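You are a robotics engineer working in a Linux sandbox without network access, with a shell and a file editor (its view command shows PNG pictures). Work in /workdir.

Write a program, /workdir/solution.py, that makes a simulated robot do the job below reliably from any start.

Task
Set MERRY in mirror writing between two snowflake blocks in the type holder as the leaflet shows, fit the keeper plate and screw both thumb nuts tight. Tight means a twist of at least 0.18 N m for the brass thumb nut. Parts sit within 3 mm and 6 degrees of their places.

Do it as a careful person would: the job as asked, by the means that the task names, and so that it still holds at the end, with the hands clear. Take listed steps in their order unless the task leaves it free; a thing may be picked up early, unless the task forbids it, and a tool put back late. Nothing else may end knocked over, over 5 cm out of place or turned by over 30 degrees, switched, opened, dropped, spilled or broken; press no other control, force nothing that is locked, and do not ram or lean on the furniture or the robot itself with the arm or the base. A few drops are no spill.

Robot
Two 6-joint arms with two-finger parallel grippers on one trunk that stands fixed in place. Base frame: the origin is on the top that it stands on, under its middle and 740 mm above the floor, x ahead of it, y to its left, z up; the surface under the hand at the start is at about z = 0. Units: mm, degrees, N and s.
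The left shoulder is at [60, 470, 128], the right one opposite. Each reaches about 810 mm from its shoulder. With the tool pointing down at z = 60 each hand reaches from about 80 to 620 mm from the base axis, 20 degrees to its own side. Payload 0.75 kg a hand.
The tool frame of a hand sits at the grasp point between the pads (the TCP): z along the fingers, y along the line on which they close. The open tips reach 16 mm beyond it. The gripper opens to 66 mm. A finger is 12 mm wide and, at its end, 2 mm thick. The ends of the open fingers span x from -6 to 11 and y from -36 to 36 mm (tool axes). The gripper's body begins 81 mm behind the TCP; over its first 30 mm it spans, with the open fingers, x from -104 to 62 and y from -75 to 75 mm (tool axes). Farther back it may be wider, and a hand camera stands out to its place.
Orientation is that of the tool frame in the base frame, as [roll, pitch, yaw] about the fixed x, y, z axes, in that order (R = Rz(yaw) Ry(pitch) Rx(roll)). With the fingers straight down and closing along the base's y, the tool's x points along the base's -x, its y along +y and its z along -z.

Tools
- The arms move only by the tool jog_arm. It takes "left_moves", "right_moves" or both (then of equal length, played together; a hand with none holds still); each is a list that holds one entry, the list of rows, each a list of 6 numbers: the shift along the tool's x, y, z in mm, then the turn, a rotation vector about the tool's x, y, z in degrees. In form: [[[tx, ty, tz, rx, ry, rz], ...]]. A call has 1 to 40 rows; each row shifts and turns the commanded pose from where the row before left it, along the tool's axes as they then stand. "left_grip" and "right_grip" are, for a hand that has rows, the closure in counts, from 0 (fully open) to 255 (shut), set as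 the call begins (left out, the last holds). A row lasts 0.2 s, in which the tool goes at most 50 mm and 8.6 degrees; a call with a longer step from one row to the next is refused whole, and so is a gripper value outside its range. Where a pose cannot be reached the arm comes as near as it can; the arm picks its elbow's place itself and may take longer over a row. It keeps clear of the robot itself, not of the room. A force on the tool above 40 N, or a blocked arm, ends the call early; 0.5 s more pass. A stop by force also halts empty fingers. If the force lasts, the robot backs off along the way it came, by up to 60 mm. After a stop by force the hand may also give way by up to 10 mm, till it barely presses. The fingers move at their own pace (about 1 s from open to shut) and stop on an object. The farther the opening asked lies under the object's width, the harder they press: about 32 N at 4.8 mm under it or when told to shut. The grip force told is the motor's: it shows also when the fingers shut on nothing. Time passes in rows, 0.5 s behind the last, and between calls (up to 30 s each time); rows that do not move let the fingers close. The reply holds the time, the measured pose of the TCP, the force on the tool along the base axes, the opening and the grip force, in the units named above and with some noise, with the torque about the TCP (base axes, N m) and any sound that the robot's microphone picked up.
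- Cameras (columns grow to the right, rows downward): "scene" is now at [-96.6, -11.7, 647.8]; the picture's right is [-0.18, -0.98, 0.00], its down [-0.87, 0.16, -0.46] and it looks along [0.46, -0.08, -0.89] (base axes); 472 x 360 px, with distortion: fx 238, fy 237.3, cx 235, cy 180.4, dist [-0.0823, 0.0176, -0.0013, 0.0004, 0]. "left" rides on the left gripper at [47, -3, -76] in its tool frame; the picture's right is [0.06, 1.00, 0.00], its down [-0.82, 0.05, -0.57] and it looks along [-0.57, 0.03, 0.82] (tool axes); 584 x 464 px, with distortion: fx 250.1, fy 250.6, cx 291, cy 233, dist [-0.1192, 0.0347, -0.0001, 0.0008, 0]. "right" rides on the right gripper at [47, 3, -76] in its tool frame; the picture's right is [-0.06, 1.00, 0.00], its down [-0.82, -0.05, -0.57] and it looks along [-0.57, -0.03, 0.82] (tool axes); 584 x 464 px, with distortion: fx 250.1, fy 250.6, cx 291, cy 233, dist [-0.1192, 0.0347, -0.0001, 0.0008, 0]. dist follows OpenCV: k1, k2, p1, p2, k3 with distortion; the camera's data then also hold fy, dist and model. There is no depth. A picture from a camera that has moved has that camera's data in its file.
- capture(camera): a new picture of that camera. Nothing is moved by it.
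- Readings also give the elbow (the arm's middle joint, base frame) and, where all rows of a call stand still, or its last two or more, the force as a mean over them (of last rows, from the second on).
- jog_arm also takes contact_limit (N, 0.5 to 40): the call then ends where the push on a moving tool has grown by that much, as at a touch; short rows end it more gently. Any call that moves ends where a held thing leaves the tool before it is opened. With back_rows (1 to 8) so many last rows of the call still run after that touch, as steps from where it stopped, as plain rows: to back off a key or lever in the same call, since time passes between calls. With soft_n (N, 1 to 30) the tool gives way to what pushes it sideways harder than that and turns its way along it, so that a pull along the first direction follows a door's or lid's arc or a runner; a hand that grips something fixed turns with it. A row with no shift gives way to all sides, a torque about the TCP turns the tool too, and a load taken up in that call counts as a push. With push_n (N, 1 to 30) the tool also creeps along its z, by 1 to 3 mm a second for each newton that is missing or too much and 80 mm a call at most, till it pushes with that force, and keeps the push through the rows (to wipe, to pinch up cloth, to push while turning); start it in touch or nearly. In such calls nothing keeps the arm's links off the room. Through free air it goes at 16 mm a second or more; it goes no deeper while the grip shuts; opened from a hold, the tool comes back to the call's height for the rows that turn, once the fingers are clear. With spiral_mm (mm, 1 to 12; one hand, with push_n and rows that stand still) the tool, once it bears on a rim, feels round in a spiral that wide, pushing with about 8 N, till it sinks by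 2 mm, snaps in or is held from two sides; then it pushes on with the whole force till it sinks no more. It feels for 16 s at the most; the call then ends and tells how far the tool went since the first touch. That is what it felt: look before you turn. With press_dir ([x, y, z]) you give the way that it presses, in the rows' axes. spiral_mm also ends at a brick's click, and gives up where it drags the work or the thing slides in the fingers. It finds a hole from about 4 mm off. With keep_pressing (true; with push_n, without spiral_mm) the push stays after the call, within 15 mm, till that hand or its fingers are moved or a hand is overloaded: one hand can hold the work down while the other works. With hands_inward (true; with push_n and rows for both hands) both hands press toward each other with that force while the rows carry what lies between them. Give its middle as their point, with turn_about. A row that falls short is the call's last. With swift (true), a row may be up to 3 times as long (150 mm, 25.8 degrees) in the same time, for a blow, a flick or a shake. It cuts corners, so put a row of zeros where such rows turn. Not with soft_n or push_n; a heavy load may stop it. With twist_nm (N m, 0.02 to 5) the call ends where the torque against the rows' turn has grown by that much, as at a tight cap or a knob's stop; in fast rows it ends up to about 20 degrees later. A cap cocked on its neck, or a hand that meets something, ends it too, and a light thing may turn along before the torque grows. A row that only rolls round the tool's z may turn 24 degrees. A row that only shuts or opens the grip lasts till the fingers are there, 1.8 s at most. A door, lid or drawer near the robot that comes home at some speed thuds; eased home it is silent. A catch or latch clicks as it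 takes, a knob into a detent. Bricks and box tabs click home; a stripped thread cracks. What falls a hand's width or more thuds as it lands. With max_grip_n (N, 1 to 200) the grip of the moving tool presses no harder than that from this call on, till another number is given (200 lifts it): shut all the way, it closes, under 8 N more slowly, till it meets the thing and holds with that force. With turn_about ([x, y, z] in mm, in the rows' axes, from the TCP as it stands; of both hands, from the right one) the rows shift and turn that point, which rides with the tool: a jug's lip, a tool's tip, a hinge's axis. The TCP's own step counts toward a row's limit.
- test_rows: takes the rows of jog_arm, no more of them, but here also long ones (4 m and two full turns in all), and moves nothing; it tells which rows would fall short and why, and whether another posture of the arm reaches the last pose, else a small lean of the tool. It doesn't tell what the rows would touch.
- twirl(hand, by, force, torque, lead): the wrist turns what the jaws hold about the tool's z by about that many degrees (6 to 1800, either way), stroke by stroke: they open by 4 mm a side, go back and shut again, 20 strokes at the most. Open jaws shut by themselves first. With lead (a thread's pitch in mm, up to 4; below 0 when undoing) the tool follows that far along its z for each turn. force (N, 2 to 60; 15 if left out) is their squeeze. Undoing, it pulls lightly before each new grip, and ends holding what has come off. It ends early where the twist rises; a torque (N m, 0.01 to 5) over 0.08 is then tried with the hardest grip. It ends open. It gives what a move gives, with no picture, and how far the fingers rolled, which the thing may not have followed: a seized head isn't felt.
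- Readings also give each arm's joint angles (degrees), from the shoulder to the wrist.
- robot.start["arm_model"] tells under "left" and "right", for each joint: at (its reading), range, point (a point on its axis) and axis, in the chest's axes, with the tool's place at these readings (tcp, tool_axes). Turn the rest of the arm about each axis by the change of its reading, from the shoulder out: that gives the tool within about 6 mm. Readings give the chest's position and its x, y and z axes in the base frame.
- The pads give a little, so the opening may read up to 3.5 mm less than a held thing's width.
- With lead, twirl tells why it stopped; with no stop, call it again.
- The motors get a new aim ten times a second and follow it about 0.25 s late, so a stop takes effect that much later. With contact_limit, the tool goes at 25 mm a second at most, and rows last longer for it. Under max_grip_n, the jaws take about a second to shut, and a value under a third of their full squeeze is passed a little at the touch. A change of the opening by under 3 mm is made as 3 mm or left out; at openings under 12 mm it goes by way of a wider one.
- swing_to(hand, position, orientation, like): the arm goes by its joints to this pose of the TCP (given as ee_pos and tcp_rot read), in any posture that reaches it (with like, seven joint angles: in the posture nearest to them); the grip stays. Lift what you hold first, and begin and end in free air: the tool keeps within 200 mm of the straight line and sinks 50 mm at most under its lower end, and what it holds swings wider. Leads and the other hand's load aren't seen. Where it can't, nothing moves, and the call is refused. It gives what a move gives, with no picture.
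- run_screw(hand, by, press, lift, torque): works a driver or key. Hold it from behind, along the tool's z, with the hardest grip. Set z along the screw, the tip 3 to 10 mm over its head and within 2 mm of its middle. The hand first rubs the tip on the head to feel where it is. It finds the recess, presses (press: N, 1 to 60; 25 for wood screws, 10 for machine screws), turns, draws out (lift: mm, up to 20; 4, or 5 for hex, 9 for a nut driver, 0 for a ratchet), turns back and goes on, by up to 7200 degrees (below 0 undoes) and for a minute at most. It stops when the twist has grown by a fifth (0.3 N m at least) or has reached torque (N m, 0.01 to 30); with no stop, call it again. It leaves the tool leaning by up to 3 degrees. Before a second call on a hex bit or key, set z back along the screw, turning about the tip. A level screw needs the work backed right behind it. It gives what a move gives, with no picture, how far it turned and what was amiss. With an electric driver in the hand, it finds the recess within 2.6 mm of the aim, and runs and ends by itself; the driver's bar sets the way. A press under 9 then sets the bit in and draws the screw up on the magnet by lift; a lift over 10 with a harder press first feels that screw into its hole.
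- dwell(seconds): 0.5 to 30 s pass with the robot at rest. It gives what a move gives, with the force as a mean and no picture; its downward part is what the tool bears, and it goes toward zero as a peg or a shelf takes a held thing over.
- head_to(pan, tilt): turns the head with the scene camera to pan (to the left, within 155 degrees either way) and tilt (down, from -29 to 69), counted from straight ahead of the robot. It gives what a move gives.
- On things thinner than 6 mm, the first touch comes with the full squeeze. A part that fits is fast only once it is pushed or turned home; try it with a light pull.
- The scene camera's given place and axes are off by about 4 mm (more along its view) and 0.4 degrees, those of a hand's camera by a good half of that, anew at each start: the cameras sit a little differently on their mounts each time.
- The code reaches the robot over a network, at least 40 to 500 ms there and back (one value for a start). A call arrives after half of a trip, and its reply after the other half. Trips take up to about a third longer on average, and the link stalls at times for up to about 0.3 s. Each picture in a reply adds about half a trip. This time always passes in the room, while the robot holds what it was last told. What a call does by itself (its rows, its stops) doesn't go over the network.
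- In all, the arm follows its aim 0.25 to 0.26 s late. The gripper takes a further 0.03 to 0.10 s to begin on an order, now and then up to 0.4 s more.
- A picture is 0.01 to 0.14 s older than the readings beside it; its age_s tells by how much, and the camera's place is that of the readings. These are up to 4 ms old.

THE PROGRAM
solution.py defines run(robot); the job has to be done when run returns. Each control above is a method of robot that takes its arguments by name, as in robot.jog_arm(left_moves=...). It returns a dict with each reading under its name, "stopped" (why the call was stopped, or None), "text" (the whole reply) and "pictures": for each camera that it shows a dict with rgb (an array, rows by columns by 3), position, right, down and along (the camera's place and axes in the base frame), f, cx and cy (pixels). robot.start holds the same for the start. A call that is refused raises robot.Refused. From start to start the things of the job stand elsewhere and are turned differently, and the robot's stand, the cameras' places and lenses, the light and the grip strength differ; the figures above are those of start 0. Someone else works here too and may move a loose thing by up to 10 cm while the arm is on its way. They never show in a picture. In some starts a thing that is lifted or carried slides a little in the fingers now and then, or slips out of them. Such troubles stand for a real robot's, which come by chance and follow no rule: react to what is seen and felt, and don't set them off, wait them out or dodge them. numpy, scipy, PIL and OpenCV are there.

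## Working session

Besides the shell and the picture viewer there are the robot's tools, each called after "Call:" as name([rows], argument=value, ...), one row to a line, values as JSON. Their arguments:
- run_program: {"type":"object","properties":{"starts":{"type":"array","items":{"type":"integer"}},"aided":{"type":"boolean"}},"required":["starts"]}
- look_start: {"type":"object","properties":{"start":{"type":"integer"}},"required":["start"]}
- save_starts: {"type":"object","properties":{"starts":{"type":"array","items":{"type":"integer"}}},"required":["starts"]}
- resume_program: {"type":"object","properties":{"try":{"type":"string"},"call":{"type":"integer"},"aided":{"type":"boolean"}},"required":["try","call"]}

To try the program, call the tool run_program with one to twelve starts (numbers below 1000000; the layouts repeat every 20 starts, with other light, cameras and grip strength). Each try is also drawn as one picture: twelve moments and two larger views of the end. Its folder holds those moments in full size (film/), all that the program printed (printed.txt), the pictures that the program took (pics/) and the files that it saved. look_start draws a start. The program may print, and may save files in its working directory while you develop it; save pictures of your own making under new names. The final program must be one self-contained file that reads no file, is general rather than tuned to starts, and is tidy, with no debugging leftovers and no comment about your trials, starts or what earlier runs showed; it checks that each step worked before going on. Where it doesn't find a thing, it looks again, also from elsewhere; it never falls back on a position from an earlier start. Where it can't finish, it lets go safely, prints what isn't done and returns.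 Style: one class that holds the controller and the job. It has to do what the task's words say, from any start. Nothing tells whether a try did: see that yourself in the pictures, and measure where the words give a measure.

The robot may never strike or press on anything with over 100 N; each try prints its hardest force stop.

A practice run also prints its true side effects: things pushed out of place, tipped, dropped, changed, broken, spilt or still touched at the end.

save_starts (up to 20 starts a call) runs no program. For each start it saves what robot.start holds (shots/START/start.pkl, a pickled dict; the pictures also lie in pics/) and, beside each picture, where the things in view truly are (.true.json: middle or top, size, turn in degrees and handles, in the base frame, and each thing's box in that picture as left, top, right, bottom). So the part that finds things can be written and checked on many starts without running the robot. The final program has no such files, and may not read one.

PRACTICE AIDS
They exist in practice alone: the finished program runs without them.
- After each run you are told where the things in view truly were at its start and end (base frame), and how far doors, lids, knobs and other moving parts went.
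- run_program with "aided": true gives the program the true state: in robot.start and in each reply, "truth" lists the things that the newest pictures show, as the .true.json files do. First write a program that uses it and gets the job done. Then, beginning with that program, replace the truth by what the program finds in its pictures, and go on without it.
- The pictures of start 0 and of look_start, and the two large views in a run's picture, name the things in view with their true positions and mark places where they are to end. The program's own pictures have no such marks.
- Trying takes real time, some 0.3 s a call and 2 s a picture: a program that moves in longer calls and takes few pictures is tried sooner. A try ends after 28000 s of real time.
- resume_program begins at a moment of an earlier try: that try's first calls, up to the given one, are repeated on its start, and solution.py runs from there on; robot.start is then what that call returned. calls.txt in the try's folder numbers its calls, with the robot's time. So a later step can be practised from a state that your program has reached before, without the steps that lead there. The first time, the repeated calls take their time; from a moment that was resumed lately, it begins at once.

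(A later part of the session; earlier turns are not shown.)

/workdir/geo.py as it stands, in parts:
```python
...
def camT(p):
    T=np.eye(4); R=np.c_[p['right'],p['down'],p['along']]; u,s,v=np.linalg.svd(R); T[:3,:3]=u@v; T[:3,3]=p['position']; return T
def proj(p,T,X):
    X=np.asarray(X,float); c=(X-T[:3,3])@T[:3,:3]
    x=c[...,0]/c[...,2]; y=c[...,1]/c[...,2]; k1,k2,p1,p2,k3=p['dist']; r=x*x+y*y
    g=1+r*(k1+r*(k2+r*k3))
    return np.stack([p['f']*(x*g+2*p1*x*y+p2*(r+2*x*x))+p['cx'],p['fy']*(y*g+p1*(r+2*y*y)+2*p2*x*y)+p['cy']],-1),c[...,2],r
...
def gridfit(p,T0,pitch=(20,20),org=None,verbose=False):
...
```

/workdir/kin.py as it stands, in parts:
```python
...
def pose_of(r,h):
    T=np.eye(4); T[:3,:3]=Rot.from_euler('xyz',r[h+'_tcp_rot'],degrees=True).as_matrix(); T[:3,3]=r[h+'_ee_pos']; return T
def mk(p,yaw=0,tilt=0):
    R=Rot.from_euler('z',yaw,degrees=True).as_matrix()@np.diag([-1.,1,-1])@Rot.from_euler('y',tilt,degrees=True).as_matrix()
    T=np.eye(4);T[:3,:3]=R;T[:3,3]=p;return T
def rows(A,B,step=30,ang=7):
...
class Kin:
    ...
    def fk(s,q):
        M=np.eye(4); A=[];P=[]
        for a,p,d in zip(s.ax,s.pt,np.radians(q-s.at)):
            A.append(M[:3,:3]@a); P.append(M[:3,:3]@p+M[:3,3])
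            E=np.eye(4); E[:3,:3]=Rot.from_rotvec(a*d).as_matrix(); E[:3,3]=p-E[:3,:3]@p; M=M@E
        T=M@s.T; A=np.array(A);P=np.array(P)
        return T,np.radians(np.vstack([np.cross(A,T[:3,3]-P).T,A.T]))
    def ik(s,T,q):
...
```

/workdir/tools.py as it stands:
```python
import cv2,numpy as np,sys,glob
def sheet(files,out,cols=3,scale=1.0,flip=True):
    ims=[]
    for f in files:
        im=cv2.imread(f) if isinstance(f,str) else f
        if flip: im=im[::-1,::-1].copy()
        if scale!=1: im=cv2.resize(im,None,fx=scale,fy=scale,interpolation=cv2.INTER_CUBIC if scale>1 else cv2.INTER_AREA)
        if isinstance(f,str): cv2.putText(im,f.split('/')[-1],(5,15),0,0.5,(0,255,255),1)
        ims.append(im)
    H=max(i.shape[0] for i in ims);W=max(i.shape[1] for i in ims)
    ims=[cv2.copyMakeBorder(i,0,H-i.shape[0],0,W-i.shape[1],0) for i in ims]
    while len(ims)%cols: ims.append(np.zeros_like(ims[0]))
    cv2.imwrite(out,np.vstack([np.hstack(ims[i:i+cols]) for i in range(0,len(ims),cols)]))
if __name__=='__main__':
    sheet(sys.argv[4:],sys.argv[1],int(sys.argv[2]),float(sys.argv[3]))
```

```bash
cd /workdir; cat >> tools.py <<'EOF'
def plot(series,W=420,H=300,title=''):
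    im=np.full((H,W,3),255,'u1'); X=np.concatenate([s[0] for s in series]);Y=np.concatenate([s[1] for s in series])
    x0,x1,y0,y1=X.min(),X.max()+1e-9,Y.min(),Y.max()+1e-9
    cols=[(255,0,0),(0,0,255),(0,150,0),(0,0,0),(200,0,200),(0,150,200)]
    for s,c in zip(series,cols):
        P=np.c_[20+(np.array(s[0])-x0)/(x1-x0)*(W-40),H-20-(np.array(s[1])-y0)/(y1-y0)*(H-45)].astype(int)
        cv2.polylines(im,[P],False,c,1,cv2.LINE_AA)
        for p in P: cv2.circle(im,tuple(map(int,p)),2,c,-1)
    cv2.putText(im,f'{title} x[{x0:.2f},{x1:.2f}] y[{y0:.2f},{y1:.2f}]',(4,14),0,0.42,(0,0,0),1,cv2.LINE_AA); return im
EOF
cat > an1.py <<'EOF'
from geo import *; from kin import *; import tools
np.set_printoptions(suppress=True,linewidth=200)
ims=[]
for s in (0,1,11):
    st,log=pickle.load(open(f'runs/004_start{s}/log.pkl','rb')); K=Kin(st,'left')
    L=log[2:]
    qc=np.array([K.ik(T,r['left_joint angles']) for h,T,r,c in L]); qr=np.array([K.ik(pose_of(r,'left'),r['left_joint angles']) for h,T,r,c in L])
    qj=np.array([np.array(r['left_joint angles'])[K.k] for h,T,r,c in L])
    print(s,qc[0].round(1),(qr-qj).mean(0).round(2),(qr-qj).std(0).round(2))
    print((qr-qc)[-5:].round(2))
    for j in range(6): ims.append(tools.plot([(qc[:,j]-qc[0,j],qr[:,j]-qc[0,j])],300,300,f'j{j}'))
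    for h,T,r,c in L:
        if c:
            p=c['pictures']['left']; Tr=camT(p); Tt,_,_=gridfit(p,Tr)
            d=Tt[:3,3]-Tr[:3,3]
            print('   ',d.round(2),np.degrees(Rot.from_matrix(Tt[:3,:3]@Tr[:3,:3].T).as_rotvec()).round(2),(K.ik(pose_of(r,'left'),r['left_joint angles'])-qc[0]).round(2),r['left_force'])
tools.sheet(ims,'tmp/a.png',6,1,False)
EOF
python3 an1.py
```

```text
0 [ 67.7  32.6  74.1   9.1  55.  153.6] [ 0.03 -0.04  0.05 -0.02 -0.02  0.05] [0.03 0.03 0.06 0.05 0.07 0.06]
[[-0.1  -0.14  0.11 -0.7   0.06  0.31]
 [-0.13 -0.18  0.11 -0.64  0.05  0.14]
 [-0.14 -0.15  0.03 -0.49  0.04  0.05]
 [-0.06 -0.1  -0.08 -0.52  0.08  0.15]
 [-0.03  0.01 -0.23 -0.58  0.21  0.23]]
    [ 5.49  1.25 -4.16] [ 1.82 -1.21  0.27] [-0.08 -0.29  0.27 -0.24  0.48 -0.21] [-6.3, 17.0, 0.6]
    [ 5.53  0.47 -4.69] [ 1.76 -1.28  0.36] [ 0.12  0.1  -0.35 -0.09  0.55  0.66] [-7.9, 18.5, -2.2]
    [ 5.84  0.52 -4.6 ] [ 1.76 -1.25  0.36] [ 0.51  0.33 -0.78  0.37  1.15  1.47] [-3.4, 11.6, 0.3]
    [ 5.76  0.63 -4.7 ] [ 1.79 -1.31  0.31] [ 0.87  0.93 -1.49  1.33  2.02  2.25] [-5.9, 17.6, -0.9]
    [ 5.34  0.64 -4.68] [ 1.78 -1.26  0.36] [ 0.66  1.   -1.3   1.27  1.44  1.37] [2.2, -6.3, 3.9]
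    [ 5.7   0.42 -4.16] [ 1.77 -1.21  0.36] [ 0.46  1.05 -0.95 -0.14  0.94  0.79] [3.8, -11.4, 3.4]
    [ 5.26  0.31 -4.59] [ 1.73 -1.24  0.35] [-0.11  1.06 -0.17 -0.43  0.13 -0.35] [4.3, -10.8, 2.1]
    [ 5.47  0.48 -4.33] [ 1.72 -1.16  0.32] [-0.48  0.91  0.48 -1.68 -1.03 -0.69] [7.2, -16.7, -0.2]
    [ 5.42  0.48 -4.65] [ 1.71 -1.23  0.3 ] [-0.99  0.86  0.95 -2.04 -1.43 -1.77] [4.7, -13.6, -1.6]
    [ 5.81  0.88 -4.56] [ 1.69 -1.26  0.33] [-0.66  0.77  0.94 -1.99 -1.05 -0.82] [0.3, 0.4, -5.0]
    [ 5.68  0.28 -4.38] [ 1.54 -1.3   0.33] [-0.4   0.73  0.81 -0.73 -0.66 -0.44] [-1.9, 7.6, -4.9]
    [ 5.52  0.49 -4.77] [ 1.74 -1.29  0.34] [ 0.05  0.69 -0.02 -0.29  0.52  0.51] [-5.0, 13.6, -3.9]
    [ 5.53  0.57 -4.64] [ 1.75 -1.25  0.33] [ 0.44  0.7  -0.46  0.49  0.92  1.25] [-3.8, 9.7, -1.3]
    [ 5.66  0.83 -4.61] [ 1.8  -1.33  0.35] [ 0.87  0.82 -1.39  1.36  2.05  2.14] [-6.9, 18.8, -1.9]
1 [ 54.8  33.5  72.5  13.4  58.1 139.2] [-0.01  0.01 -0.01  0.01  0.02 -0.01] [0.03 0.04 0.07 0.04 0.06 0.06]
[[-0.1  -0.37  0.13 -0.76  0.02  0.07]
 [-0.2  -0.4   0.18 -0.36 -0.01 -0.14]
 [-0.16 -0.33  0.05 -0.38  0.03 -0.08]
 [-0.14 -0.33  0.13 -0.38 -0.05 -0.09]
 [-0.16 -0.23  0.03 -0.26  0.05 -0.26]]
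    [-4.92 -1.4   1.94] [0.24 3.72 1.51] [-0.2  -0.41  0.11 -0.47  0.76 -0.36] [-11.4, 16.2, -0.9]
    [-4.77 -1.68  1.53] [0.28 3.7  1.51] [ 0.07 -0.1  -0.35 -0.26  0.7   0.39] [-4.6, 6.8, 1.5]
    [-4.87 -1.47  1.57] [0.29 3.7  1.48] [ 0.53  0.22 -0.78  0.54  1.23  1.09] [-3.9, 7.4, 1.0]
    [-4.76 -1.61  1.87] [0.32 3.74 1.43] [ 0.95  0.53 -1.15  1.31  2.02  2.44] [-11.3, 17.8, -2.4]
    [-4.85 -1.57  1.73] [0.31 3.7  1.45] [ 0.85  0.66 -1.33  0.68  1.68  1.82] [-2.3, 3.0, 3.6]
    [-4.63 -1.38  1.68] [0.27 3.72 1.5 ] [ 0.24  0.64 -0.89  0.2   0.81  0.45] [5.7, -8.8, 3.3]
    [-4.83 -1.33  1.59] [0.22 3.69 1.57] [-0.15  0.58  0.01 -0.4  -0.27 -0.42] [8.7, -12.2, 0.8]
    [-4.7  -1.4   1.26] [0.21 3.7  1.64] [-0.44  0.54  0.56 -1.5  -1.12 -0.86] [9.2, -14.3, 1.7]
    [-4.88 -1.36  1.35] [0.19 3.68 1.7 ] [-0.81  0.43  1.05 -2.39 -1.61 -1.75] [7.4, -11.9, -1.4]
    [-4.69 -1.36  1.56] [0.18 3.69 1.66] [-0.72  0.48  0.96 -1.78 -1.32 -1.33] [0.6, 0.3, -4.0]
    [-4.95 -1.57  1.49] [0.21 3.68 1.61] [-0.34  0.38  0.62 -0.9  -0.29 -0.51] [-7.1, 11.3, -5.2]
    [-4.72 -1.62  1.66] [0.28 3.69 1.55] [ 0.14  0.4   0.09 -0.06  0.34  0.64] [-6.2, 9.1, -2.7]
    [-4.83 -1.52  1.66] [0.27 3.7  1.47] [ 0.49  0.46 -0.89  0.52  1.47  1.04] [-11.9, 16.4, -3.4]
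    [-4.73 -1.65  1.83] [0.3  3.74 1.41] [ 0.8   0.6  -1.32  1.64  1.99  1.86] [-9.0, 14.2, -0.4]
11 [ 62.5  37.   66.3  10.6  59.2 148.5] [ 0.02 -0.    0.05 -0.01 -0.05  0.02] [0.03 0.04 0.05 0.06 0.06 0.07]
[[-0.11 -0.44  0.22 -0.48 -0.14  0.01]
 [-0.03 -0.54  0.4  -0.63 -0.35 -0.05]
 [ 0.06 -0.4   0.16 -0.73 -0.18  0.1 ]
 [ 0.05 -0.35  0.14 -0.62 -0.17  0.03]
 [ 0.07 -0.34  0.24 -0.62 -0.28  0.03]]
    [-3.15  4.95 -1.47] [ 0.98  0.66 -1.3 ] [-0.1  -0.48  0.32 -0.09  0.7  -0.31] [-9.3, 18.1, -1.1]
    [-3.11  4.51 -1.64] [ 0.99  0.64 -1.29] [ 0.16 -0.32  0.03 -0.11  0.47  0.53] [-6.1, 13.0, 1.5]
    [-3.16  4.65 -1.51] [ 0.97  0.65 -1.31] [ 0.55  0.3  -0.99  0.6   1.46  1.46] [-5.2, 12.7, -1.0]
    [-2.87  4.65 -1.43] [ 0.95  0.65 -1.34] [ 0.94  0.5  -1.19  1.36  1.92  1.93] [-2.7, 7.6, 1.4]
    [-3.08  4.77 -1.32] [ 0.95  0.67 -1.34] [ 0.82  0.53 -1.14  0.87  1.61  1.86] [-8.2, 14.4, -1.2]
    [-3.01  4.95 -1.52] [ 0.96  0.67 -1.31] [ 0.39  0.53 -0.7   0.37  0.71  0.77] [0.7, -3.2, 1.7]
    [-2.93  4.82 -1.51] [ 0.99  0.67 -1.29] [ 0.07  0.56 -0.3  -0.69  0.06 -0.1 ] [3.6, -9.2, 2.0]
    [-2.95  4.86 -1.6 ] [ 1.    0.67 -1.25] [-0.41  0.59  0.46 -1.25 -0.85 -1.22] [1.8, -3.0, -1.9]
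    [-3.    4.96 -1.76] [ 1.02  0.67 -1.22] [-0.74  0.48  1.07 -2.37 -1.78 -1.67] [8.3, -17.9, 0.7]
    [-3.02  4.83 -1.71] [ 1.01  0.67 -1.24] [-0.67  0.4   0.91 -1.7  -1.   -1.09] [-2.4, 6.3, -4.8]
    [-3.06  4.93 -1.44] [ 1.02  0.68 -1.28] [-0.25  0.4   0.26 -0.86 -0.33 -0.46] [3.9, -6.3, 0.9]
    [-3.    4.87 -1.48] [ 0.97  0.66 -1.3 ] [ 0.13  0.37  0.05 -0.2   0.04  0.44] [-3.3, 7.5, -2.5]
    [-3.03  4.83 -1.42] [ 0.96  0.67 -1.33] [ 0.45  0.41 -1.02  0.81  1.62  0.88] [-9.2, 20.2, -1.8]
    [-3.1   4.9  -1.37] [ 0.95  0.65 -1.34] [ 0.97  0.46 -1.1   1.37  1.65  1.95] [-6.8, 14.3, -0.3]
```

View /workdir/tmp/a.png

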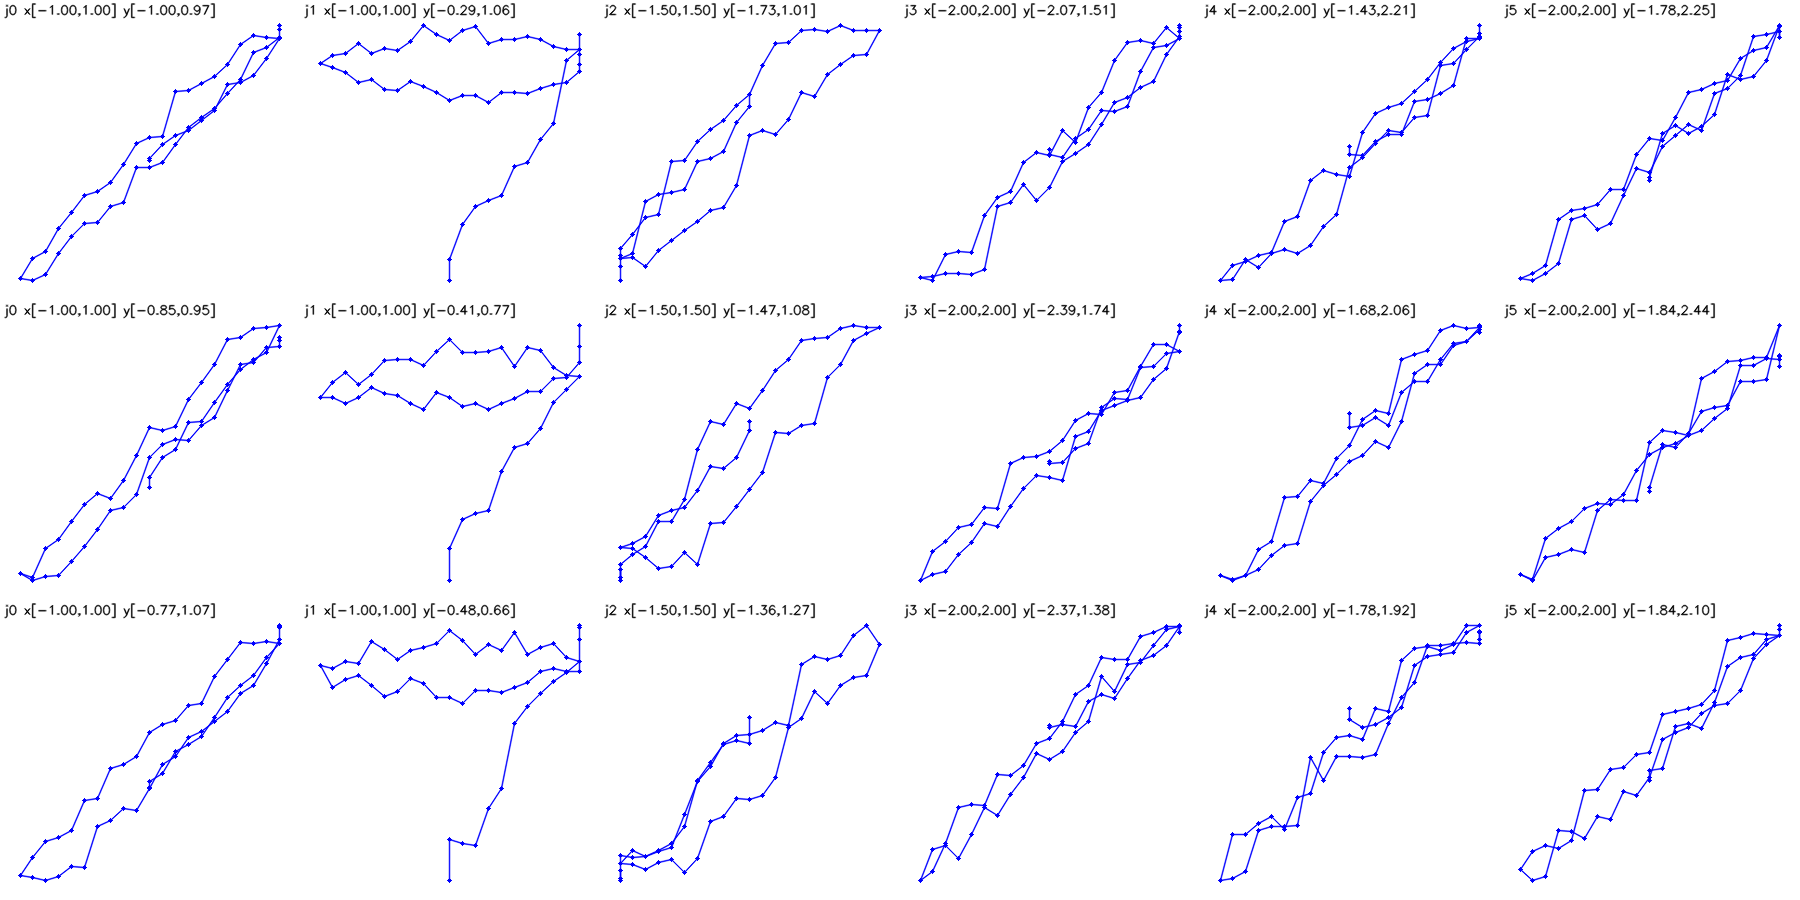

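```bash
cd /workdir; cat > an2.py <<'EOF'
from geo import *; from kin import *; import tools
np.set_printoptions(suppress=True,linewidth=200)
for s in (1,):
    st,log=pickle.load(open(f'runs/004_start{s}/log.pkl','rb')); K=Kin(st,'left')
    for h,T,r,c in log[2:]:
        P=pose_of(r,'left')
        print(r['time'],T[:3,3].round(1),(P[:3,3]-T[:3,3]).round(1),np.degrees(Rot.from_matrix(P[:3,:3]@T[:3,:3].T).as_rotvec()).round(1),r['left_joint angles'],r['left_force'],r['right_ee_pos'],r['right_tcp_rot'])
EOF
python3 an2.py
```

```text
5.4 [350. -10.  75.] [0.9 3.9 2.3] [ 0.6 -0.2 -0.4] [54.7, 33.1, 0.0, 72.7, 13.0, 58.8, 138.9] [-11.4, 16.2, -0.9] [303.8, -400.0, 218.4] [-179.7, -0.3, 179.9]
6.3 [350. -10.  75.] [1.  2.8 1.6] [ 0.5 -0.3 -0.4] [54.7, 33.2, 0.0, 72.5, 13.0, 58.7, 139.0] [-10.5, 16.7, -0.8] [303.6, -400.0, 218.4] [-179.7, -0.3, 179.9]
7.1 [348.6 -10.9  74.9] [1.8 2.1 2. ] [ 0.4 -0.4  0. ] [54.8, 33.4, 0.0, 72.2, 13.0, 58.7, 139.6] [-11.4, 18.2, -2.1] [303.3, -399.9, 218.2] [-179.7, -0.4, 179.9]
7.9 [347.2 -11.7  74.8] [2.2 2.1 2.5] [ 0.3 -0.5 -0.1] [54.9, 33.4, 0.0, 72.2, 13.2, 58.7, 139.7] [-4.6, 6.8, 1.5] [303.2, -399.9, 218.1] [-179.7, -0.4, 179.9]
8.8 [345.8 -12.6  74.6] [2.  1.7 2.6] [ 0.2 -0.8 -0.2] [55.1, 33.4, 0.0, 72.2, 13.3, 58.8, 139.8] [-4.0, 6.5, 2.6] [303.1, -399.9, 218.1] [-179.6, -0.4, 179.9]
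9.7 [344.4 -13.5  74.5] [1.5 1.9 2.4] [ 0.2 -0.2  0.1] [55.1, 33.6, 0.0, 72.0, 13.9, 59.2, 140.2] [-11.0, 17.9, -2.8] [302.9, -400.0, 218.1] [-179.6, -0.4, 179.9]
10.5 [343.  -14.3  74.4] [1.5 1.6 2.4] [ 0.2 -0.4 -0. ] [55.2, 33.7, 0.0, 71.8, 14.0, 59.3, 140.3] [-6.4, 10.2, 0.2] [302.8, -400.0, 218.1] [-179.6, -0.4, 179.9]
11.3 [341.6 -15.2  74.3] [1.9 1.8 2.5] [ 0.2 -0.7 -0.2] [55.4, 33.7, 0.0, 71.7, 14.0, 59.3, 140.3] [-3.9, 7.4, 1.0] [302.6, -399.9, 218.2] [-179.6, -0.4, 179.9]
12.4 [340.2 -16.   74.2] [0.6 1.8 2.3] [ 0.2 -0.3  0. ] [55.4, 33.8, 0.0, 71.7, 14.5, 59.7, 140.6] [-11.5, 17.6, -1.4] [302.5, -399.9, 218.2] [-179.6, -0.4, 179.9]
13.2 [338.8 -16.9  74.1] [1.3 2.2 2.3] [ 0.2 -0.5 -0.2] [55.6, 33.9, 0.0, 71.5, 14.5, 59.9, 140.8] [-5.8, 9.7, 0.2] [302.4, -399.9, 218.3] [-179.6, -0.4, 179.9]
14.0 [337.4 -17.7  74. ] [1.9 2.2 2.4] [ 0.1 -0.6 -0.3] [55.6, 33.9, 0.0, 71.5, 14.7, 59.8, 140.8] [-3.8, 8.2, 0.9] [302.4, -399.9, 218.3] [-179.6, -0.4, 179.9]
14.9 [335.9 -18.6  73.9] [1.3 2.5 2. ] [ 0.3 -0.5  0.3] [55.8, 34.1, 0.0, 71.3, 14.8, 60.1, 141.6] [-11.3, 17.8, -2.4] [302.3, -400.0, 218.3] [-179.6, -0.4, 180.0]
15.8 [337.4 -17.7  74. ] [-0.3  1.4  2. ] [ 0.2 -0.2 -0.1] [55.8, 34.1, 0.0, 71.3, 14.9, 60.1, 141.2] [-10.5, 13.2, -1.5] [302.2, -400.0, 218.3] [-179.6, -0.4, 180.0]
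16.6 [338.8 -16.9  74.1] [-1.5  0.5  2. ] [ 0.2  0.1 -0. ] [55.8, 34.1, 0.0, 71.3, 14.9, 60.1, 141.1] [-9.7, 13.1, -1.5] [302.1, -400.0, 218.3] [-179.6, -0.4, 180.0]
17.5 [340.2 -16.   74.2] [-1.1  0.   1.6] [0.3 0.  0. ] [55.7, 34.1, 0.0, 71.2, 14.5, 60.0, 141.1] [-5.0, 6.7, 1.6] [302.1, -400.0, 218.4] [-179.6, -0.4, 180.0]
18.3 [341.6 -15.2  74.3] [-0.9 -0.7  1.2] [ 0.4 -0.1  0.1] [55.7, 34.1, 0.0, 71.2, 14.1, 59.8, 141.1] [-2.3, 3.0, 3.6] [302.3, -400.0, 218.2] [-179.6, -0.4, 180.0]
19.2 [343.  -14.3  74.4] [-0.9 -0.4  1.2] [0.4 0.1 0.2] [55.5, 34.1, 0.0, 71.2, 14.1, 59.8, 140.9] [-2.2, 1.5, 1.6] [302.3, -400.0, 218.3] [-179.6, -0.4, 180.0]
20.0 [344.4 -13.5  74.5] [-0.  -0.5  0.8] [0.5 0.  0.2] [55.4, 34.1, 0.0, 71.2, 13.7, 59.6, 140.8] [3.2, -4.2, 3.1] [302.2, -400.0, 218.3] [-179.6, -0.4, 180.0]
20.8 [345.8 -12.6  74.6] [ 0.3 -1.2 -0.9] [ 0.2 -0.2 -0.3] [55.2, 34.1, 0.0, 71.6, 13.7, 58.9, 139.8] [5.8, -9.8, 3.1] [302.2, -400.0, 218.3] [-179.6, -0.4, 180.0]
21.6 [347.2 -11.7  74.8] [ 0.6 -0.8 -1.3] [ 0.3  0.  -0.1] [55.1, 34.1, 0.0, 71.6, 13.7, 58.9, 139.6] [5.7, -8.8, 3.3] [302.1, -400.0, 218.4] [-179.6, -0.3, -180.0]
22.5 [348.6 -10.9  74.9] [ 0.1 -0.6 -2.4] [ 0.5  0.1 -0.1] [55.1, 34.1, 0.0, 71.7, 13.3, 58.9, 139.7] [6.8, -9.9, 3.5] [302.1, -400.1, 218.4] [-179.6, -0.3, -180.0]
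23.3 [350. -10.  75.] [-0.7 -1.5 -3.9] [ 0.5  0.1 -0.1] [55.0, 34.1, 0.0, 72.1, 13.2, 58.3, 139.5] [7.3, -11.1, 2.4] [302.0, -400.1, 218.4] [-179.6, -0.3, -180.0]
24.1 [351.4  -9.1  75.1] [-0.3 -1.1 -4.4] [ 0.5  0.2 -0.1] [54.8, 34.1, 0.0, 72.2, 13.1, 58.2, 139.2] [7.0, -11.7, 2.4] [302.0, -400.1, 218.5] [-179.6, -0.3, -180.0]
24.9 [352.8  -8.2  75.3] [-0.4 -0.5 -6. ] [ 0.5  0.4 -0.1] [54.7, 34.1, 0.0, 72.5, 13.0, 57.9, 138.9] [8.7, -12.2, 0.8] [302.0, -400.1, 218.5] [-179.6, -0.3, -180.0]
25.8 [354.1  -7.4  75.4] [-0.5 -0.4 -6.4] [ 0.6  0.6 -0.1] [54.6, 34.1, 0.0, 72.5, 12.9, 57.9, 138.7] [4.7, -6.5, 0.1] [301.9, -400.1, 218.6] [-179.6, -0.3, -180.0]
26.6 [355.5  -6.5  75.5] [-0.2 -0.4 -7.2] [ 0.9  0.2 -0.1] [54.6, 34.1, 0.0, 72.6, 12.2, 57.6, 138.7] [9.3, -13.6, 2.0] [301.9, -400.1, 218.6] [-179.6, -0.3, -180.0]
27.4 [356.9  -5.6  75.7] [-1.1 -0.9 -7.5] [ 0.9  0.5 -0. ] [54.5, 34.1, 0.0, 72.7, 12.2, 57.6, 138.7] [8.3, -11.7, 2.0] [301.9, -400.1, 218.6] [-179.6, -0.3, -180.0]
28.2 [358.3  -4.7  75.8] [-0.6 -0.5 -9.3] [0.9 0.4 0.1] [54.4, 34.1, 0.0, 73.0, 11.9, 57.1, 138.4] [9.2, -14.3, 1.7] [301.8, -400.1, 218.7] [-179.6, -0.3, -180.0]
29.1 [359.6  -3.8  75.9] [-0.8 -0.5 -9.6] [0.9 0.6 0.2] [54.2, 34.0, 0.0, 73.1, 11.9, 56.9, 138.2] [10.4, -14.3, 1.5] [301.8, -400.1, 218.7] [-179.6, -0.3, -180.0]
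29.9 [361.   -2.9  76.1] [ -1.1  -0.6 -11.6] [0.9 0.6 0.2] [54.2, 34.0, 0.0, 73.4, 11.6, 56.5, 138.1] [10.2, -16.7, -0.4] [301.8, -400.1, 218.7] [-179.6, -0.3, -180.0]
30.7 [362.3  -2.   76.2] [ -0.3  -0.  -11.7] [ 1.   0.6 -0.2] [54.0, 34.0, 0.0, 73.5, 11.5, 56.5, 137.4] [8.2, -11.7, -1.4] [301.6, -400.0, 218.8] [-179.6, -0.3, -180.0]
31.5 [363.7  -1.1  76.4] [ -1.2   0.1 -11.9] [ 1.3  0.6 -0.1] [54.0, 34.0, 0.0, 73.5, 11.1, 56.5, 137.4] [7.4, -11.9, -1.4] [301.6, -400.0, 218.8] [-179.6, -0.3, -180.0]
32.4 [362.3  -2.   76.2] [  0.5   0.9 -11.6] [ 1.2  0.3 -0.3] [54.0, 34.0, 0.0, 73.5, 11.1, 56.4, 137.4] [9.8, -12.7, -0.1] [301.6, -400.0, 218.9] [-179.6, -0.3, -180.0]
33.2 [361.   -2.9  76.1] [  1.3   1.8 -11.4] [ 1.2  0.2 -0. ] [54.0, 33.9, 0.0, 73.5, 11.2, 56.5, 137.8] [6.0, -8.6, -2.8] [301.6, -400.0, 218.9] [-179.6, -0.2, -180.0]
34.0 [359.6  -3.8  75.9] [  1.9   2.3 -11.2] [ 1.1  0.1 -0. ] [54.0, 33.9, 0.0, 73.5, 11.5, 56.6, 137.8] [2.9, -3.8, -3.2] [301.5, -400.1, 218.9] [-179.6, -0.2, -180.0]
34.8 [358.3  -4.7  75.8] [  1.7   2.5 -11.1] [ 1.2  0.1 -0.1] [54.1, 33.9, 0.0, 73.5, 11.7, 56.7, 137.9] [0.6, 0.3, -4.0] [301.5, -400.1, 219.0] [-179.6, -0.2, -180.0]
35.7 [356.9  -5.6  75.7] [  1.3   2.6 -10.6] [ 1.1  0.1 -0.4] [54.2, 33.9, 0.0, 73.5, 11.9, 56.9, 138.0] [0.1, 1.2, -3.9] [301.5, -400.1, 219.0] [-179.6, -0.2, -180.0]
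36.5 [355.5  -6.5  75.5] [  1.8   2.9 -10.2] [ 1.1 -0.1  0.1] [54.3, 33.9, 0.0, 73.5, 12.0, 56.9, 138.5] [0.8, -0.1, -1.9] [301.5, -400.1, 219.0] [-179.6, -0.2, -180.0]
37.3 [354.1  -7.4  75.4] [ 0.5  3.3 -9. ] [ 1.2  0.2 -0. ] [54.5, 33.9, 0.0, 73.3, 12.2, 57.6, 138.8] [-7.2, 9.7, -4.3] [301.5, -400.1, 219.1] [-179.6, -0.2, -180.0]
38.1 [352.8  -8.2  75.3] [ 0.8  3.6 -8. ] [ 1.1  0.2 -0.1] [54.5, 33.9, 0.0, 73.1, 12.5, 57.9, 138.8] [-7.1, 11.3, -5.2] [301.4, -400.1, 219.1] [-179.6, -0.2, -180.0]
39.0 [351.4  -9.1  75.1] [ 1.1  3.3 -7.4] [ 1.   0.  -0.3] [54.6, 33.9, 0.0, 73.1, 12.7, 57.9, 138.8] [-3.3, 6.7, -2.8] [301.4, -400.1, 219.2] [-179.6, -0.2, -180.0]
39.8 [350. -10.  75.] [ 0.5  2.7 -6.2] [1.  0.  0.2] [54.8, 33.9, 0.0, 72.8, 12.7, 58.1, 139.7] [-8.4, 13.5, -4.3] [301.4, -400.1, 219.2] [-179.6, -0.2, -180.0]
40.6 [348.6 -10.9  74.9] [ 0.9  3.6 -6.1] [ 1.1 -0.2  0.2] [54.9, 33.9, 0.0, 72.7, 12.7, 58.3, 139.9] [-7.4, 9.9, -3.5] [301.4, -400.1, 219.2] [-179.6, -0.2, -180.0]
41.4 [347.2 -11.7  74.8] [ 0.5  2.6 -4.6] [0.7 0.  0.2] [55.0, 33.9, 0.0, 72.6, 13.4, 58.4, 139.9] [-6.2, 9.1, -2.7] [301.4, -400.1, 219.3] [-179.6, -0.2, -180.0]
42.3 [345.8 -12.6  74.6] [ 1.9  3.3 -4.2] [ 0.6 -0.3  0.1] [55.0, 33.9, 0.0, 72.6, 13.4, 58.4, 139.9] [-6.9, 10.5, -2.2] [301.3, -400.1, 219.3] [-179.6, -0.2, -180.0]
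43.1 [344.4 -13.5  74.5] [ 1.5  2.9 -2.8] [ 0.5 -0.2 -0.1] [55.1, 33.9, 0.0, 72.4, 13.8, 58.7, 139.9] [-9.5, 14.1, -3.1] [301.3, -400.1, 219.3] [-179.6, -0.2, -180.0]
43.9 [343.  -14.3  74.4] [ 2.   3.1 -0.5] [ 0.6 -0.3 -0.2] [55.1, 33.9, 0.0, 71.9, 13.9, 59.4, 140.1] [-10.0, 17.3, -2.4] [301.1, -400.1, 219.6] [-179.6, -0.2, -180.0]
44.7 [341.6 -15.2  74.3] [1.9 2.4 0.6] [ 0.5 -0.5 -0.3] [55.4, 33.9, 0.0, 71.7, 13.9, 59.5, 140.4] [-11.9, 16.4, -3.4] [301.1, -400.1, 219.6] [-179.6, -0.2, -180.0]
45.6 [340.2 -16.   74.2] [1.6 2.2 0.7] [ 0.5 -0.5  0.1] [55.5, 33.9, 0.0, 71.6, 14.0, 59.6, 141.0] [-11.7, 17.6, -1.9] [301.1, -400.1, 219.6] [-179.6, -0.1, 180.0]
46.5 [338.8 -16.9  74.1] [2.3 2.3 1.7] [ 0.3 -0.6  0. ] [55.5, 34.0, 0.0, 71.4, 14.3, 59.9, 141.0] [-11.5, 17.4, -2.1] [301.1, -400.1, 219.6] [-179.7, -0.1, -180.0]
47.3 [337.4 -17.7  74. ] [2.4 2.1 2.3] [ 0.2 -0.7 -0. ] [55.6, 34.0, 0.0, 71.4, 14.5, 59.9, 141.1] [-11.2, 17.0, -1.4] [301.1, -400.1, 219.7] [-179.7, -0.1, -180.0]
48.1 [335.9 -18.6  73.9] [2.3 2.  2.6] [ 0.  -0.5 -0. ] [55.6, 34.0, 0.0, 71.3, 15.1, 60.0, 141.1] [-9.0, 14.2, -0.4] [301.0, -400.1, 219.7] [-179.7, -0.1, -180.0]
51.8 [335.9 -18.6  73.9] [2.2 1.5 2.6] [ 0.  -0.5 -0. ] [55.7, 34.1, 0.0, 71.2, 15.1, 60.1, 141.1] [-6.8, 11.7, 0.8] [301.0, -400.2, 219.8] [-179.7, -0.1, -180.0]
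55.4 [335.9 -18.6  73.9] [2.  1.5 2.2] [ 0.  -0.5 -0. ] [55.7, 34.2, 0.0, 71.1, 15.1, 60.1, 141.1] [-6.3, 8.5, 0.1] [301.0, -400.2, 219.9] [-179.7, -0.1, -180.0]
58.9 [335.9 -18.6  73.9] [1.9 1.3 1.9] [-0.  -0.4 -0.2] [55.7, 34.2, 0.0, 71.0, 15.2, 60.1, 141.1] [-4.3, 7.7, 0.6] [300.9, -400.2, 220.0] [-179.7, -0.1, -180.0]
```

```bash
cd /workdir; cat > an3.py <<'EOF'
from geo import *; from kin import *; import tools
np.set_printoptions(suppress=True,linewidth=200)
ims=[]
for s in (0,1,11):
    st,log=pickle.load(open(f'runs/004_start{s}/log.pkl','rb')); K=Kin(st,'left')
    L=log[2:]
    qc=np.array([K.ik(T,r['left_joint angles']) for h,T,r,c in L]); qr=np.array([K.ik(pose_of(r,'left'),r['left_joint angles']) for h,T,r,c in L])
    tau=np.array([np.degrees(K.fk(q)[1]).T@np.r_[np.array(r['left_force'])/1000,r['left_wrist_torque']] for q,(h,T,r,c) in zip(qr,L)])
    for j in range(6):
        ims.append(tools.plot([(qc[:,j]-qr[:,j],tau[:,j])],300,300,f'j{j}'))
    print([np.polyfit(np.radians(qc[:,j]-qr[:,j]),tau[:,j],1).round(2) for j in range(6)])
tools.sheet(ims,'tmp/a.png',6,1,False)
st=pickle.load(open('shots/0/start.pkl','rb'))
log=pickle.load(open('runs/003_start0/log.pkl','rb'))
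prev={}
for h,T,r,c in log:
    K=Kin(st,h); qc=K.ik(T,r[h+'_joint angles']); qr=K.ik(pose_of(r,h),r[h+'_joint angles'])
    tau=np.degrees(K.fk(qr)[1]).T@np.r_[np.array(r[h+'_force'])/1000,r[h+'_wrist_torque']]
    print(h,(qr-prev.get(h,qr)).round(0),(qc-qr).round(2),tau.round(2)); prev[h]=qr
EOF
python3 an3.py
```

```text
[array([46.64, -0.05]), array([21.03,  0.75]), array([-519.59,    1.74]), array([-47.76,   0.28]), array([271.29,   1.39]), array([-6.54, -0.03])]
[array([32.15,  0.11]), array([47.31,  0.75]), array([-542.99,    1.9 ]), array([-54.7 ,   0.31]), array([31.21,  0.97]), array([-6.59, -0.03])]
[array([-1.02,  0.14]), array([18.3 ,  0.56]), array([-420.29,    1.84]), array([-42.91,   0.21]), array([31.05,  1.1 ]), array([-8.26, -0.02])]
right [0. 0. 0. 0. 0. 0.] [ 0.18 -1.03  0.56 -0.49 -0.22  0.46] [ 1.29 -0.33 -5.   -0.37 -3.49  0.  ]
right [ -6. -17.  21.  -0.  -6.  -3.] [-0.45 -0.73  0.6   0.36 -0.4  -0.4 ] [ 1.21 -0.23 -4.15 -0.38 -2.43  0.  ]
right [-19.  12.  -7.  37.  20. -27.] [ 0.08  1.1  -0.69  0.11  0.3   0.27] [ 0.99  0.99  4.89 -0.23  2.44  0.05]
right [  1. -13.  31. -13. -32.   3.] [ 0.53 -0.7   0.97 -0.75 -0.63  0.63] [-0.22 -0.21 -4.08 -0.   -2.35  0.02]
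right [ 15.  -4.  14. -35. -18.  41.] [ 0.58 -0.22  0.25 -0.68  0.23  0.52] [ 0.54  0.11 -3.48 -0.39 -1.75  0.06]
right [ -3.  14. -31.  34.  24. -29.] [ 0.05  1.31 -1.17  0.18  0.69  0.38] [0.48 0.88 4.1  0.18 2.1  0.  ]
right [ -5.  19. -32.   0.  13.  -5.] [-0.01  0.95 -1.07 -0.08  0.7   0.21] [0.21 1.64 5.25 0.1  3.14 0.05]
right [ -9.  -9.  23.   0. -13.  -9.] [ 0.02 -1.01  0.56 -0.35 -0.35  0.48] [ 0.05 -0.03 -4.43 -0.04 -2.78 -0.02]
right [ 18.   3. -17.  -0.  12.  18.] [ 0.3   1.15 -1.02 -0.08  0.4   0.52] [ 0.02  1.7   5.57  0.03  3.15 -0.01]
right [  1.   0.  11.  -0. -10.   1.] [ 0.27 -0.63  0.72  0.01 -0.32  0.47] [-0.4  -0.45 -3.82 -0.14 -2.27 -0.01]
right [-35. -35.  17.   1.  18. -36.] [ 0.71 -0.08 -0.63 -0.67  0.24  1.08] [ 0.27  1.15  0.56  0.12 -0.78  0.01]
left [0. 0. 0. 0. 0. 0.] [ 0.18  0.96  0.31  0.09 -0.35  0.06] [-0.29 -1.61 -1.67 -0.22  0.04 -0.04]
left [ -9.  11. -10.  17.  17. -11.] [-0.12  0.77 -0.52  0.29  0.32 -0.44] [ 1.07  0.86  4.58 -0.42  2.31  0.03]
left [  4.   1.  15.   2. -16.  -1.] [ 0.29  0.79  0.43  0.31 -0.54 -0.39] [-0.49 -1.98 -1.89  0.08  0.2  -0.04]
left [ 11.  -7.   9. -19. -17.  18.] [ 0.18 -1.46  0.66 -0.29 -0.59  0.14] [-0.32 -0.11 -4.52 -0.09 -2.59  0.01]
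left [ 0. -0.  0. -1. -0. 90.] [-0.05 -1.31  0.45  0.37 -0.34 -0.24] [-0.56  0.3  -3.16 -0.21 -1.88  0.04]
left [ -6.  -8.  13.  18. -20. -19.] [-0.22 -1.35  0.57  0.5  -0.34 -0.63] [-0.14  0.03 -4.63  0.32 -2.36 -0.05]
left [ 10.  23. -38.  -7.  11.  17.] [ 0.06  0.65 -0.58  0.29  0.18 -0.23] [-0.15  0.87  4.87 -0.26  2.75  0.05]
left [  3.  12. -15.  -2.   3.   4.] [ 0.01  0.51 -0.8   0.39  0.35 -0.28] [ 0.47  1.06  5.18 -0.1   3.28 -0.01]
left [  3.  16. -28.  -2.  12.   5.] [-0.03 -0.29  0.52  0.41 -0.3  -0.22] [-0.37  3.3   6.83 -0.37  5.11 -0.04]
left [ 0.  0. -0. -0.  0.  0.] [-0.04 -0.45  0.85  0.42 -0.47 -0.25] [ 0.08  0.53  3.28 -0.14  3.07 -0.03]
left [-0. -0.  0.  0. -0. -0.] [-0.03 -0.31  0.59  0.37 -0.25 -0.21] [ 0.38  1.19  3.99 -0.08  3.47 -0.02]
```

View /workdir/tmp/a.png

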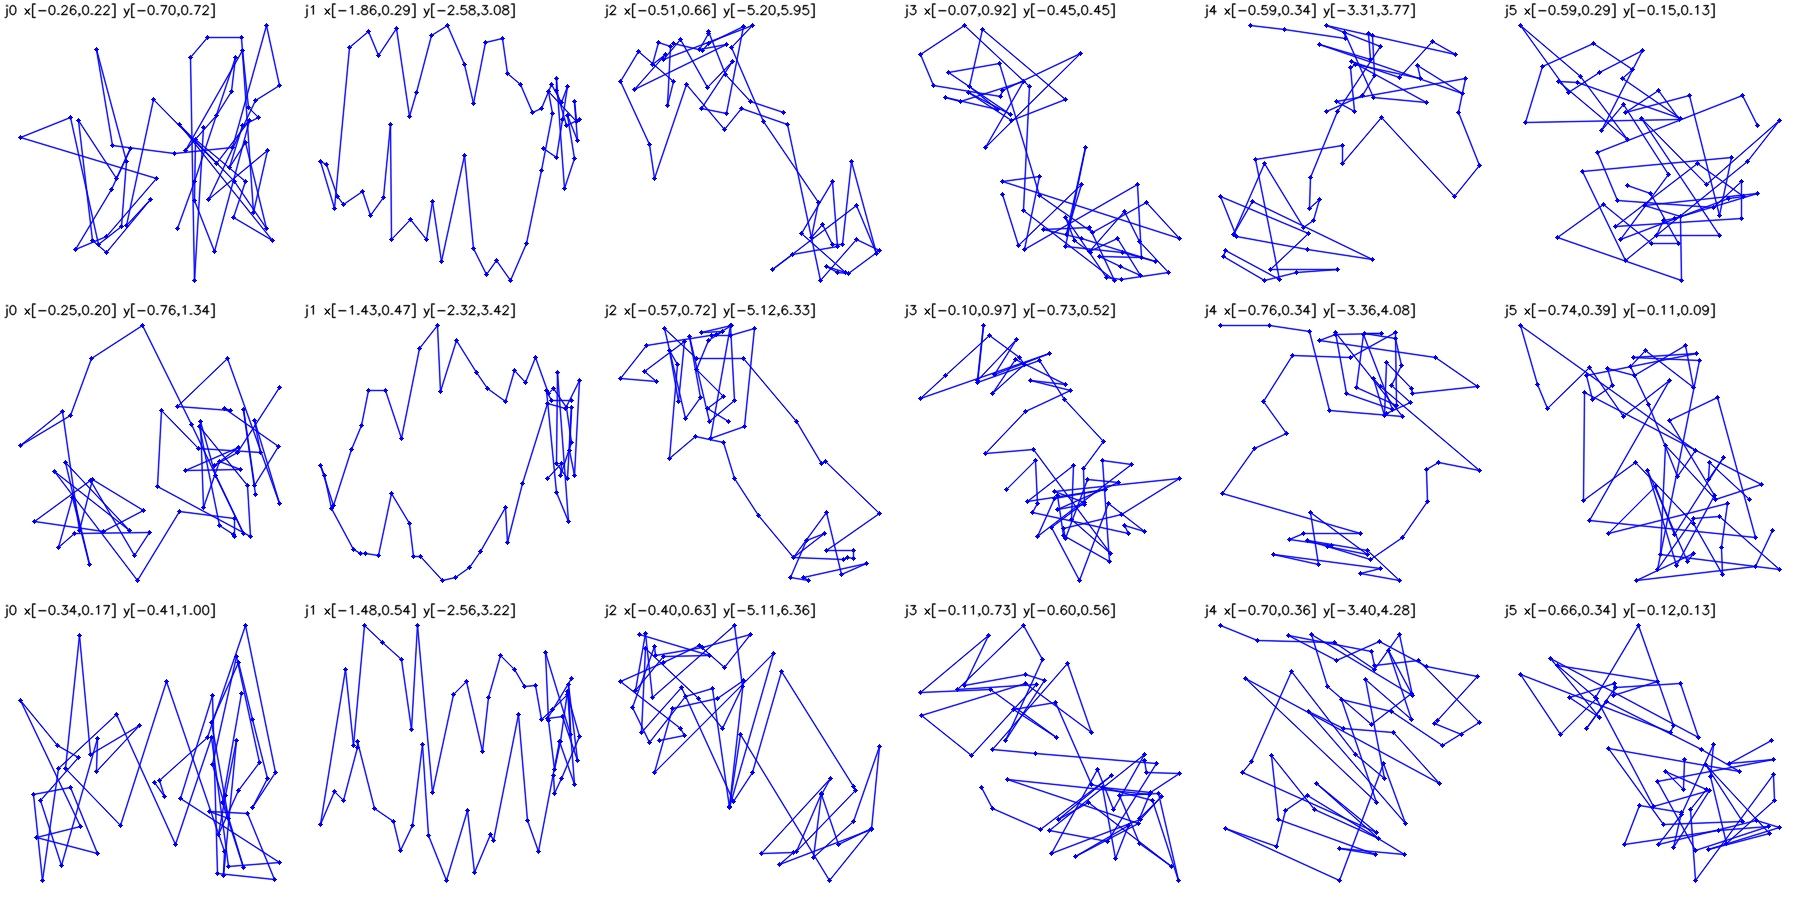

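```bash
cd /workdir; cat > an4.py <<'EOF'
from geo import *; from kin import *; import tools
np.set_printoptions(suppress=True,linewidth=200)
ims=[]
for h in('left','right'):
  acc=[]
  for s in range(20):
    st=pickle.load(open(f'shots/{s}/start.pkl','rb')); p=st['pictures'][h]
    M=np.linalg.inv(pose_of(st,h))@camT(p); acc.append(np.r_[M[:3,3],np.degrees(Rot.from_matrix(M[:3,:3]).as_rotvec())])
    if s in(0,2,4):
      for sg in(-1,1):
        xs=np.arange(-15,25,.1); zs=np.arange(-30,25,.1)
        X=np.zeros((len(zs),len(xs),3)); X[...,0]=xs[None]; X[...,2]=zs[:,None]; X[...,1]=sg*33
        uv=proj(p,M,X)[0].astype('f4')
        im=cv2.remap(p['rgb'],uv[...,0],uv[...,1],cv2.INTER_CUBIC)[...,::-1]
        im=(255*(im/255.)**0.5).astype('u1')
        for x in range(-15,25,5):
            for z in range(-30,25,5): cv2.circle(im,(int((x+15)*10),int((z+30)*10)),3 if x==0==z else 1,(0,0,255),-1)
        ims.append(im)
  print(h,np.mean(acc,0).round(3),np.std(acc,0).round(3))
tools.sheet(ims,'tmp/a.png',6,0.75,False)
EOF
python3 an4.py
```

```text
left [ 46.971  -2.833 -75.467 -28.061 -26.445  83.647] [0.193 0.205 0.2   0.061 0.055 0.034]
right [ 46.975   2.801 -75.533 -26.841 -28.545  90.219] [0.481 0.373 0.139 0.058 0.059 0.028]
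```

View /workdir/tmp/a.png

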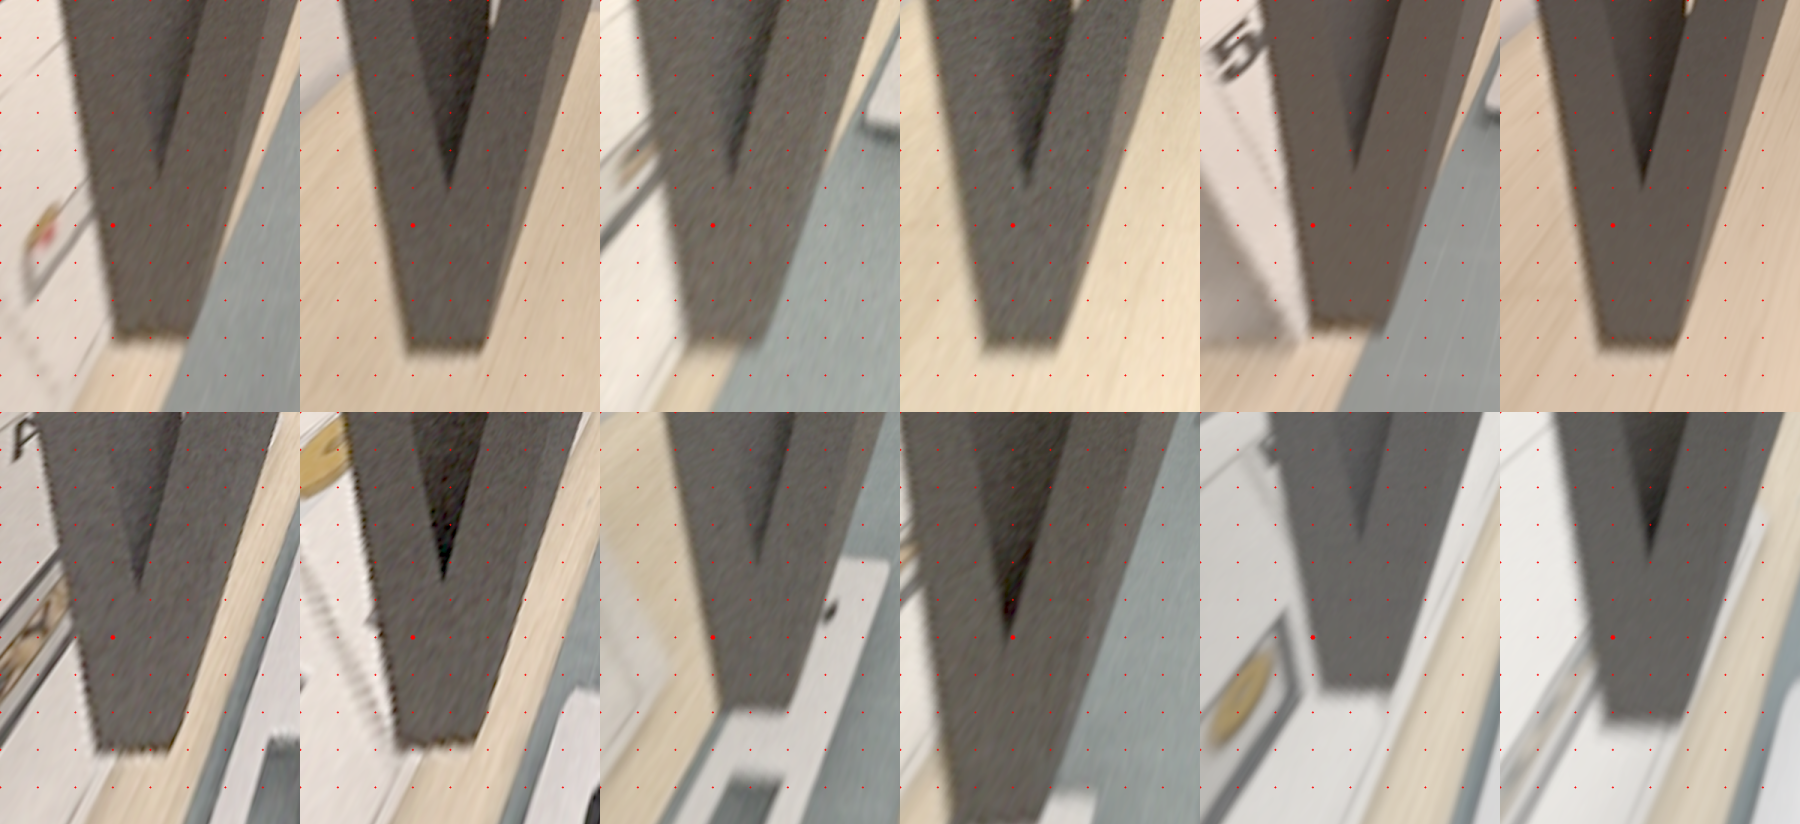

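```bash
cd /workdir; cat > solution.py <<'EOF'
import numpy as np, pickle, sys
EOF
cat kin.py >> solution.py; cat >> solution.py <<'EOF'
def run(robot):
    log=[]; st=robot.start
    cmd={h:pose_of(st,h) for h in('left','right')}
    truth=st['truth']
    def go(h,T,pic=False,**kw):
        r=robot.jog_arm(**{h+'_moves':[rows(cmd[h],T)]},**kw); cmd[h]=T
        log.append((pic,h,T,r,robot.capture(camera=h) if pic else None)); return r
    bx,by,_=[t for t in truth if 'holder' in t['name']][0]['centre']
    go('right',mk([330,-420,220],0,0))
    go('left',mk([330,420,220],0,0))
    r=robot.head_to(pan=0,tilt=62); log.append(('scene','scene',None,r,robot.capture(camera='scene')))
    h='left'
    go(h,mk([bx,by+230,150],0,25),'survey')
    go(h,mk([bx,by+280,150],90,25),'survey90')
    for t in truth:
        if 'block' in t['name']:
            a=(t['yaw']+90+90)%180-90
            go(h,mk([t['centre'][0],t['centre'][1],70 if abs(a)<40 else 100],90+a,20),t['name'])
    go(h,mk([bx,by+60,90],90,20),'holder')
    go(h,mk([bx,by-66,70],90,20),'holder')
    for a in (90,0,-90): go(h,mk([bx,by+111,90],a,0),'stud')
    go(h,mk([330,420,220],0,0))
    h='right'
    go(h,mk([bx-20,by-215,150],0,20),'nuts')
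    for t in truth:
        if 'nut' in t['name']: go(h,mk([t['centre'][0],t['centre'][1],55],0,0),'nut')
    go(h,mk([bx+60,by-100,120],-90,10))
    go(h,mk([bx+105,by-40,100],-90,10),'plate')
    go(h,mk([bx+105,by-40,55],-90,10),'plate')
    go(h,mk([bx,by,80],-90,10),'holder')
    for a in (-90,0,90): go(h,mk([bx,by-111,90],a,0),'stud')
    pickle.dump((st,log),open('log.pkl','wb'))
EOF
```

```text
(no output)
```

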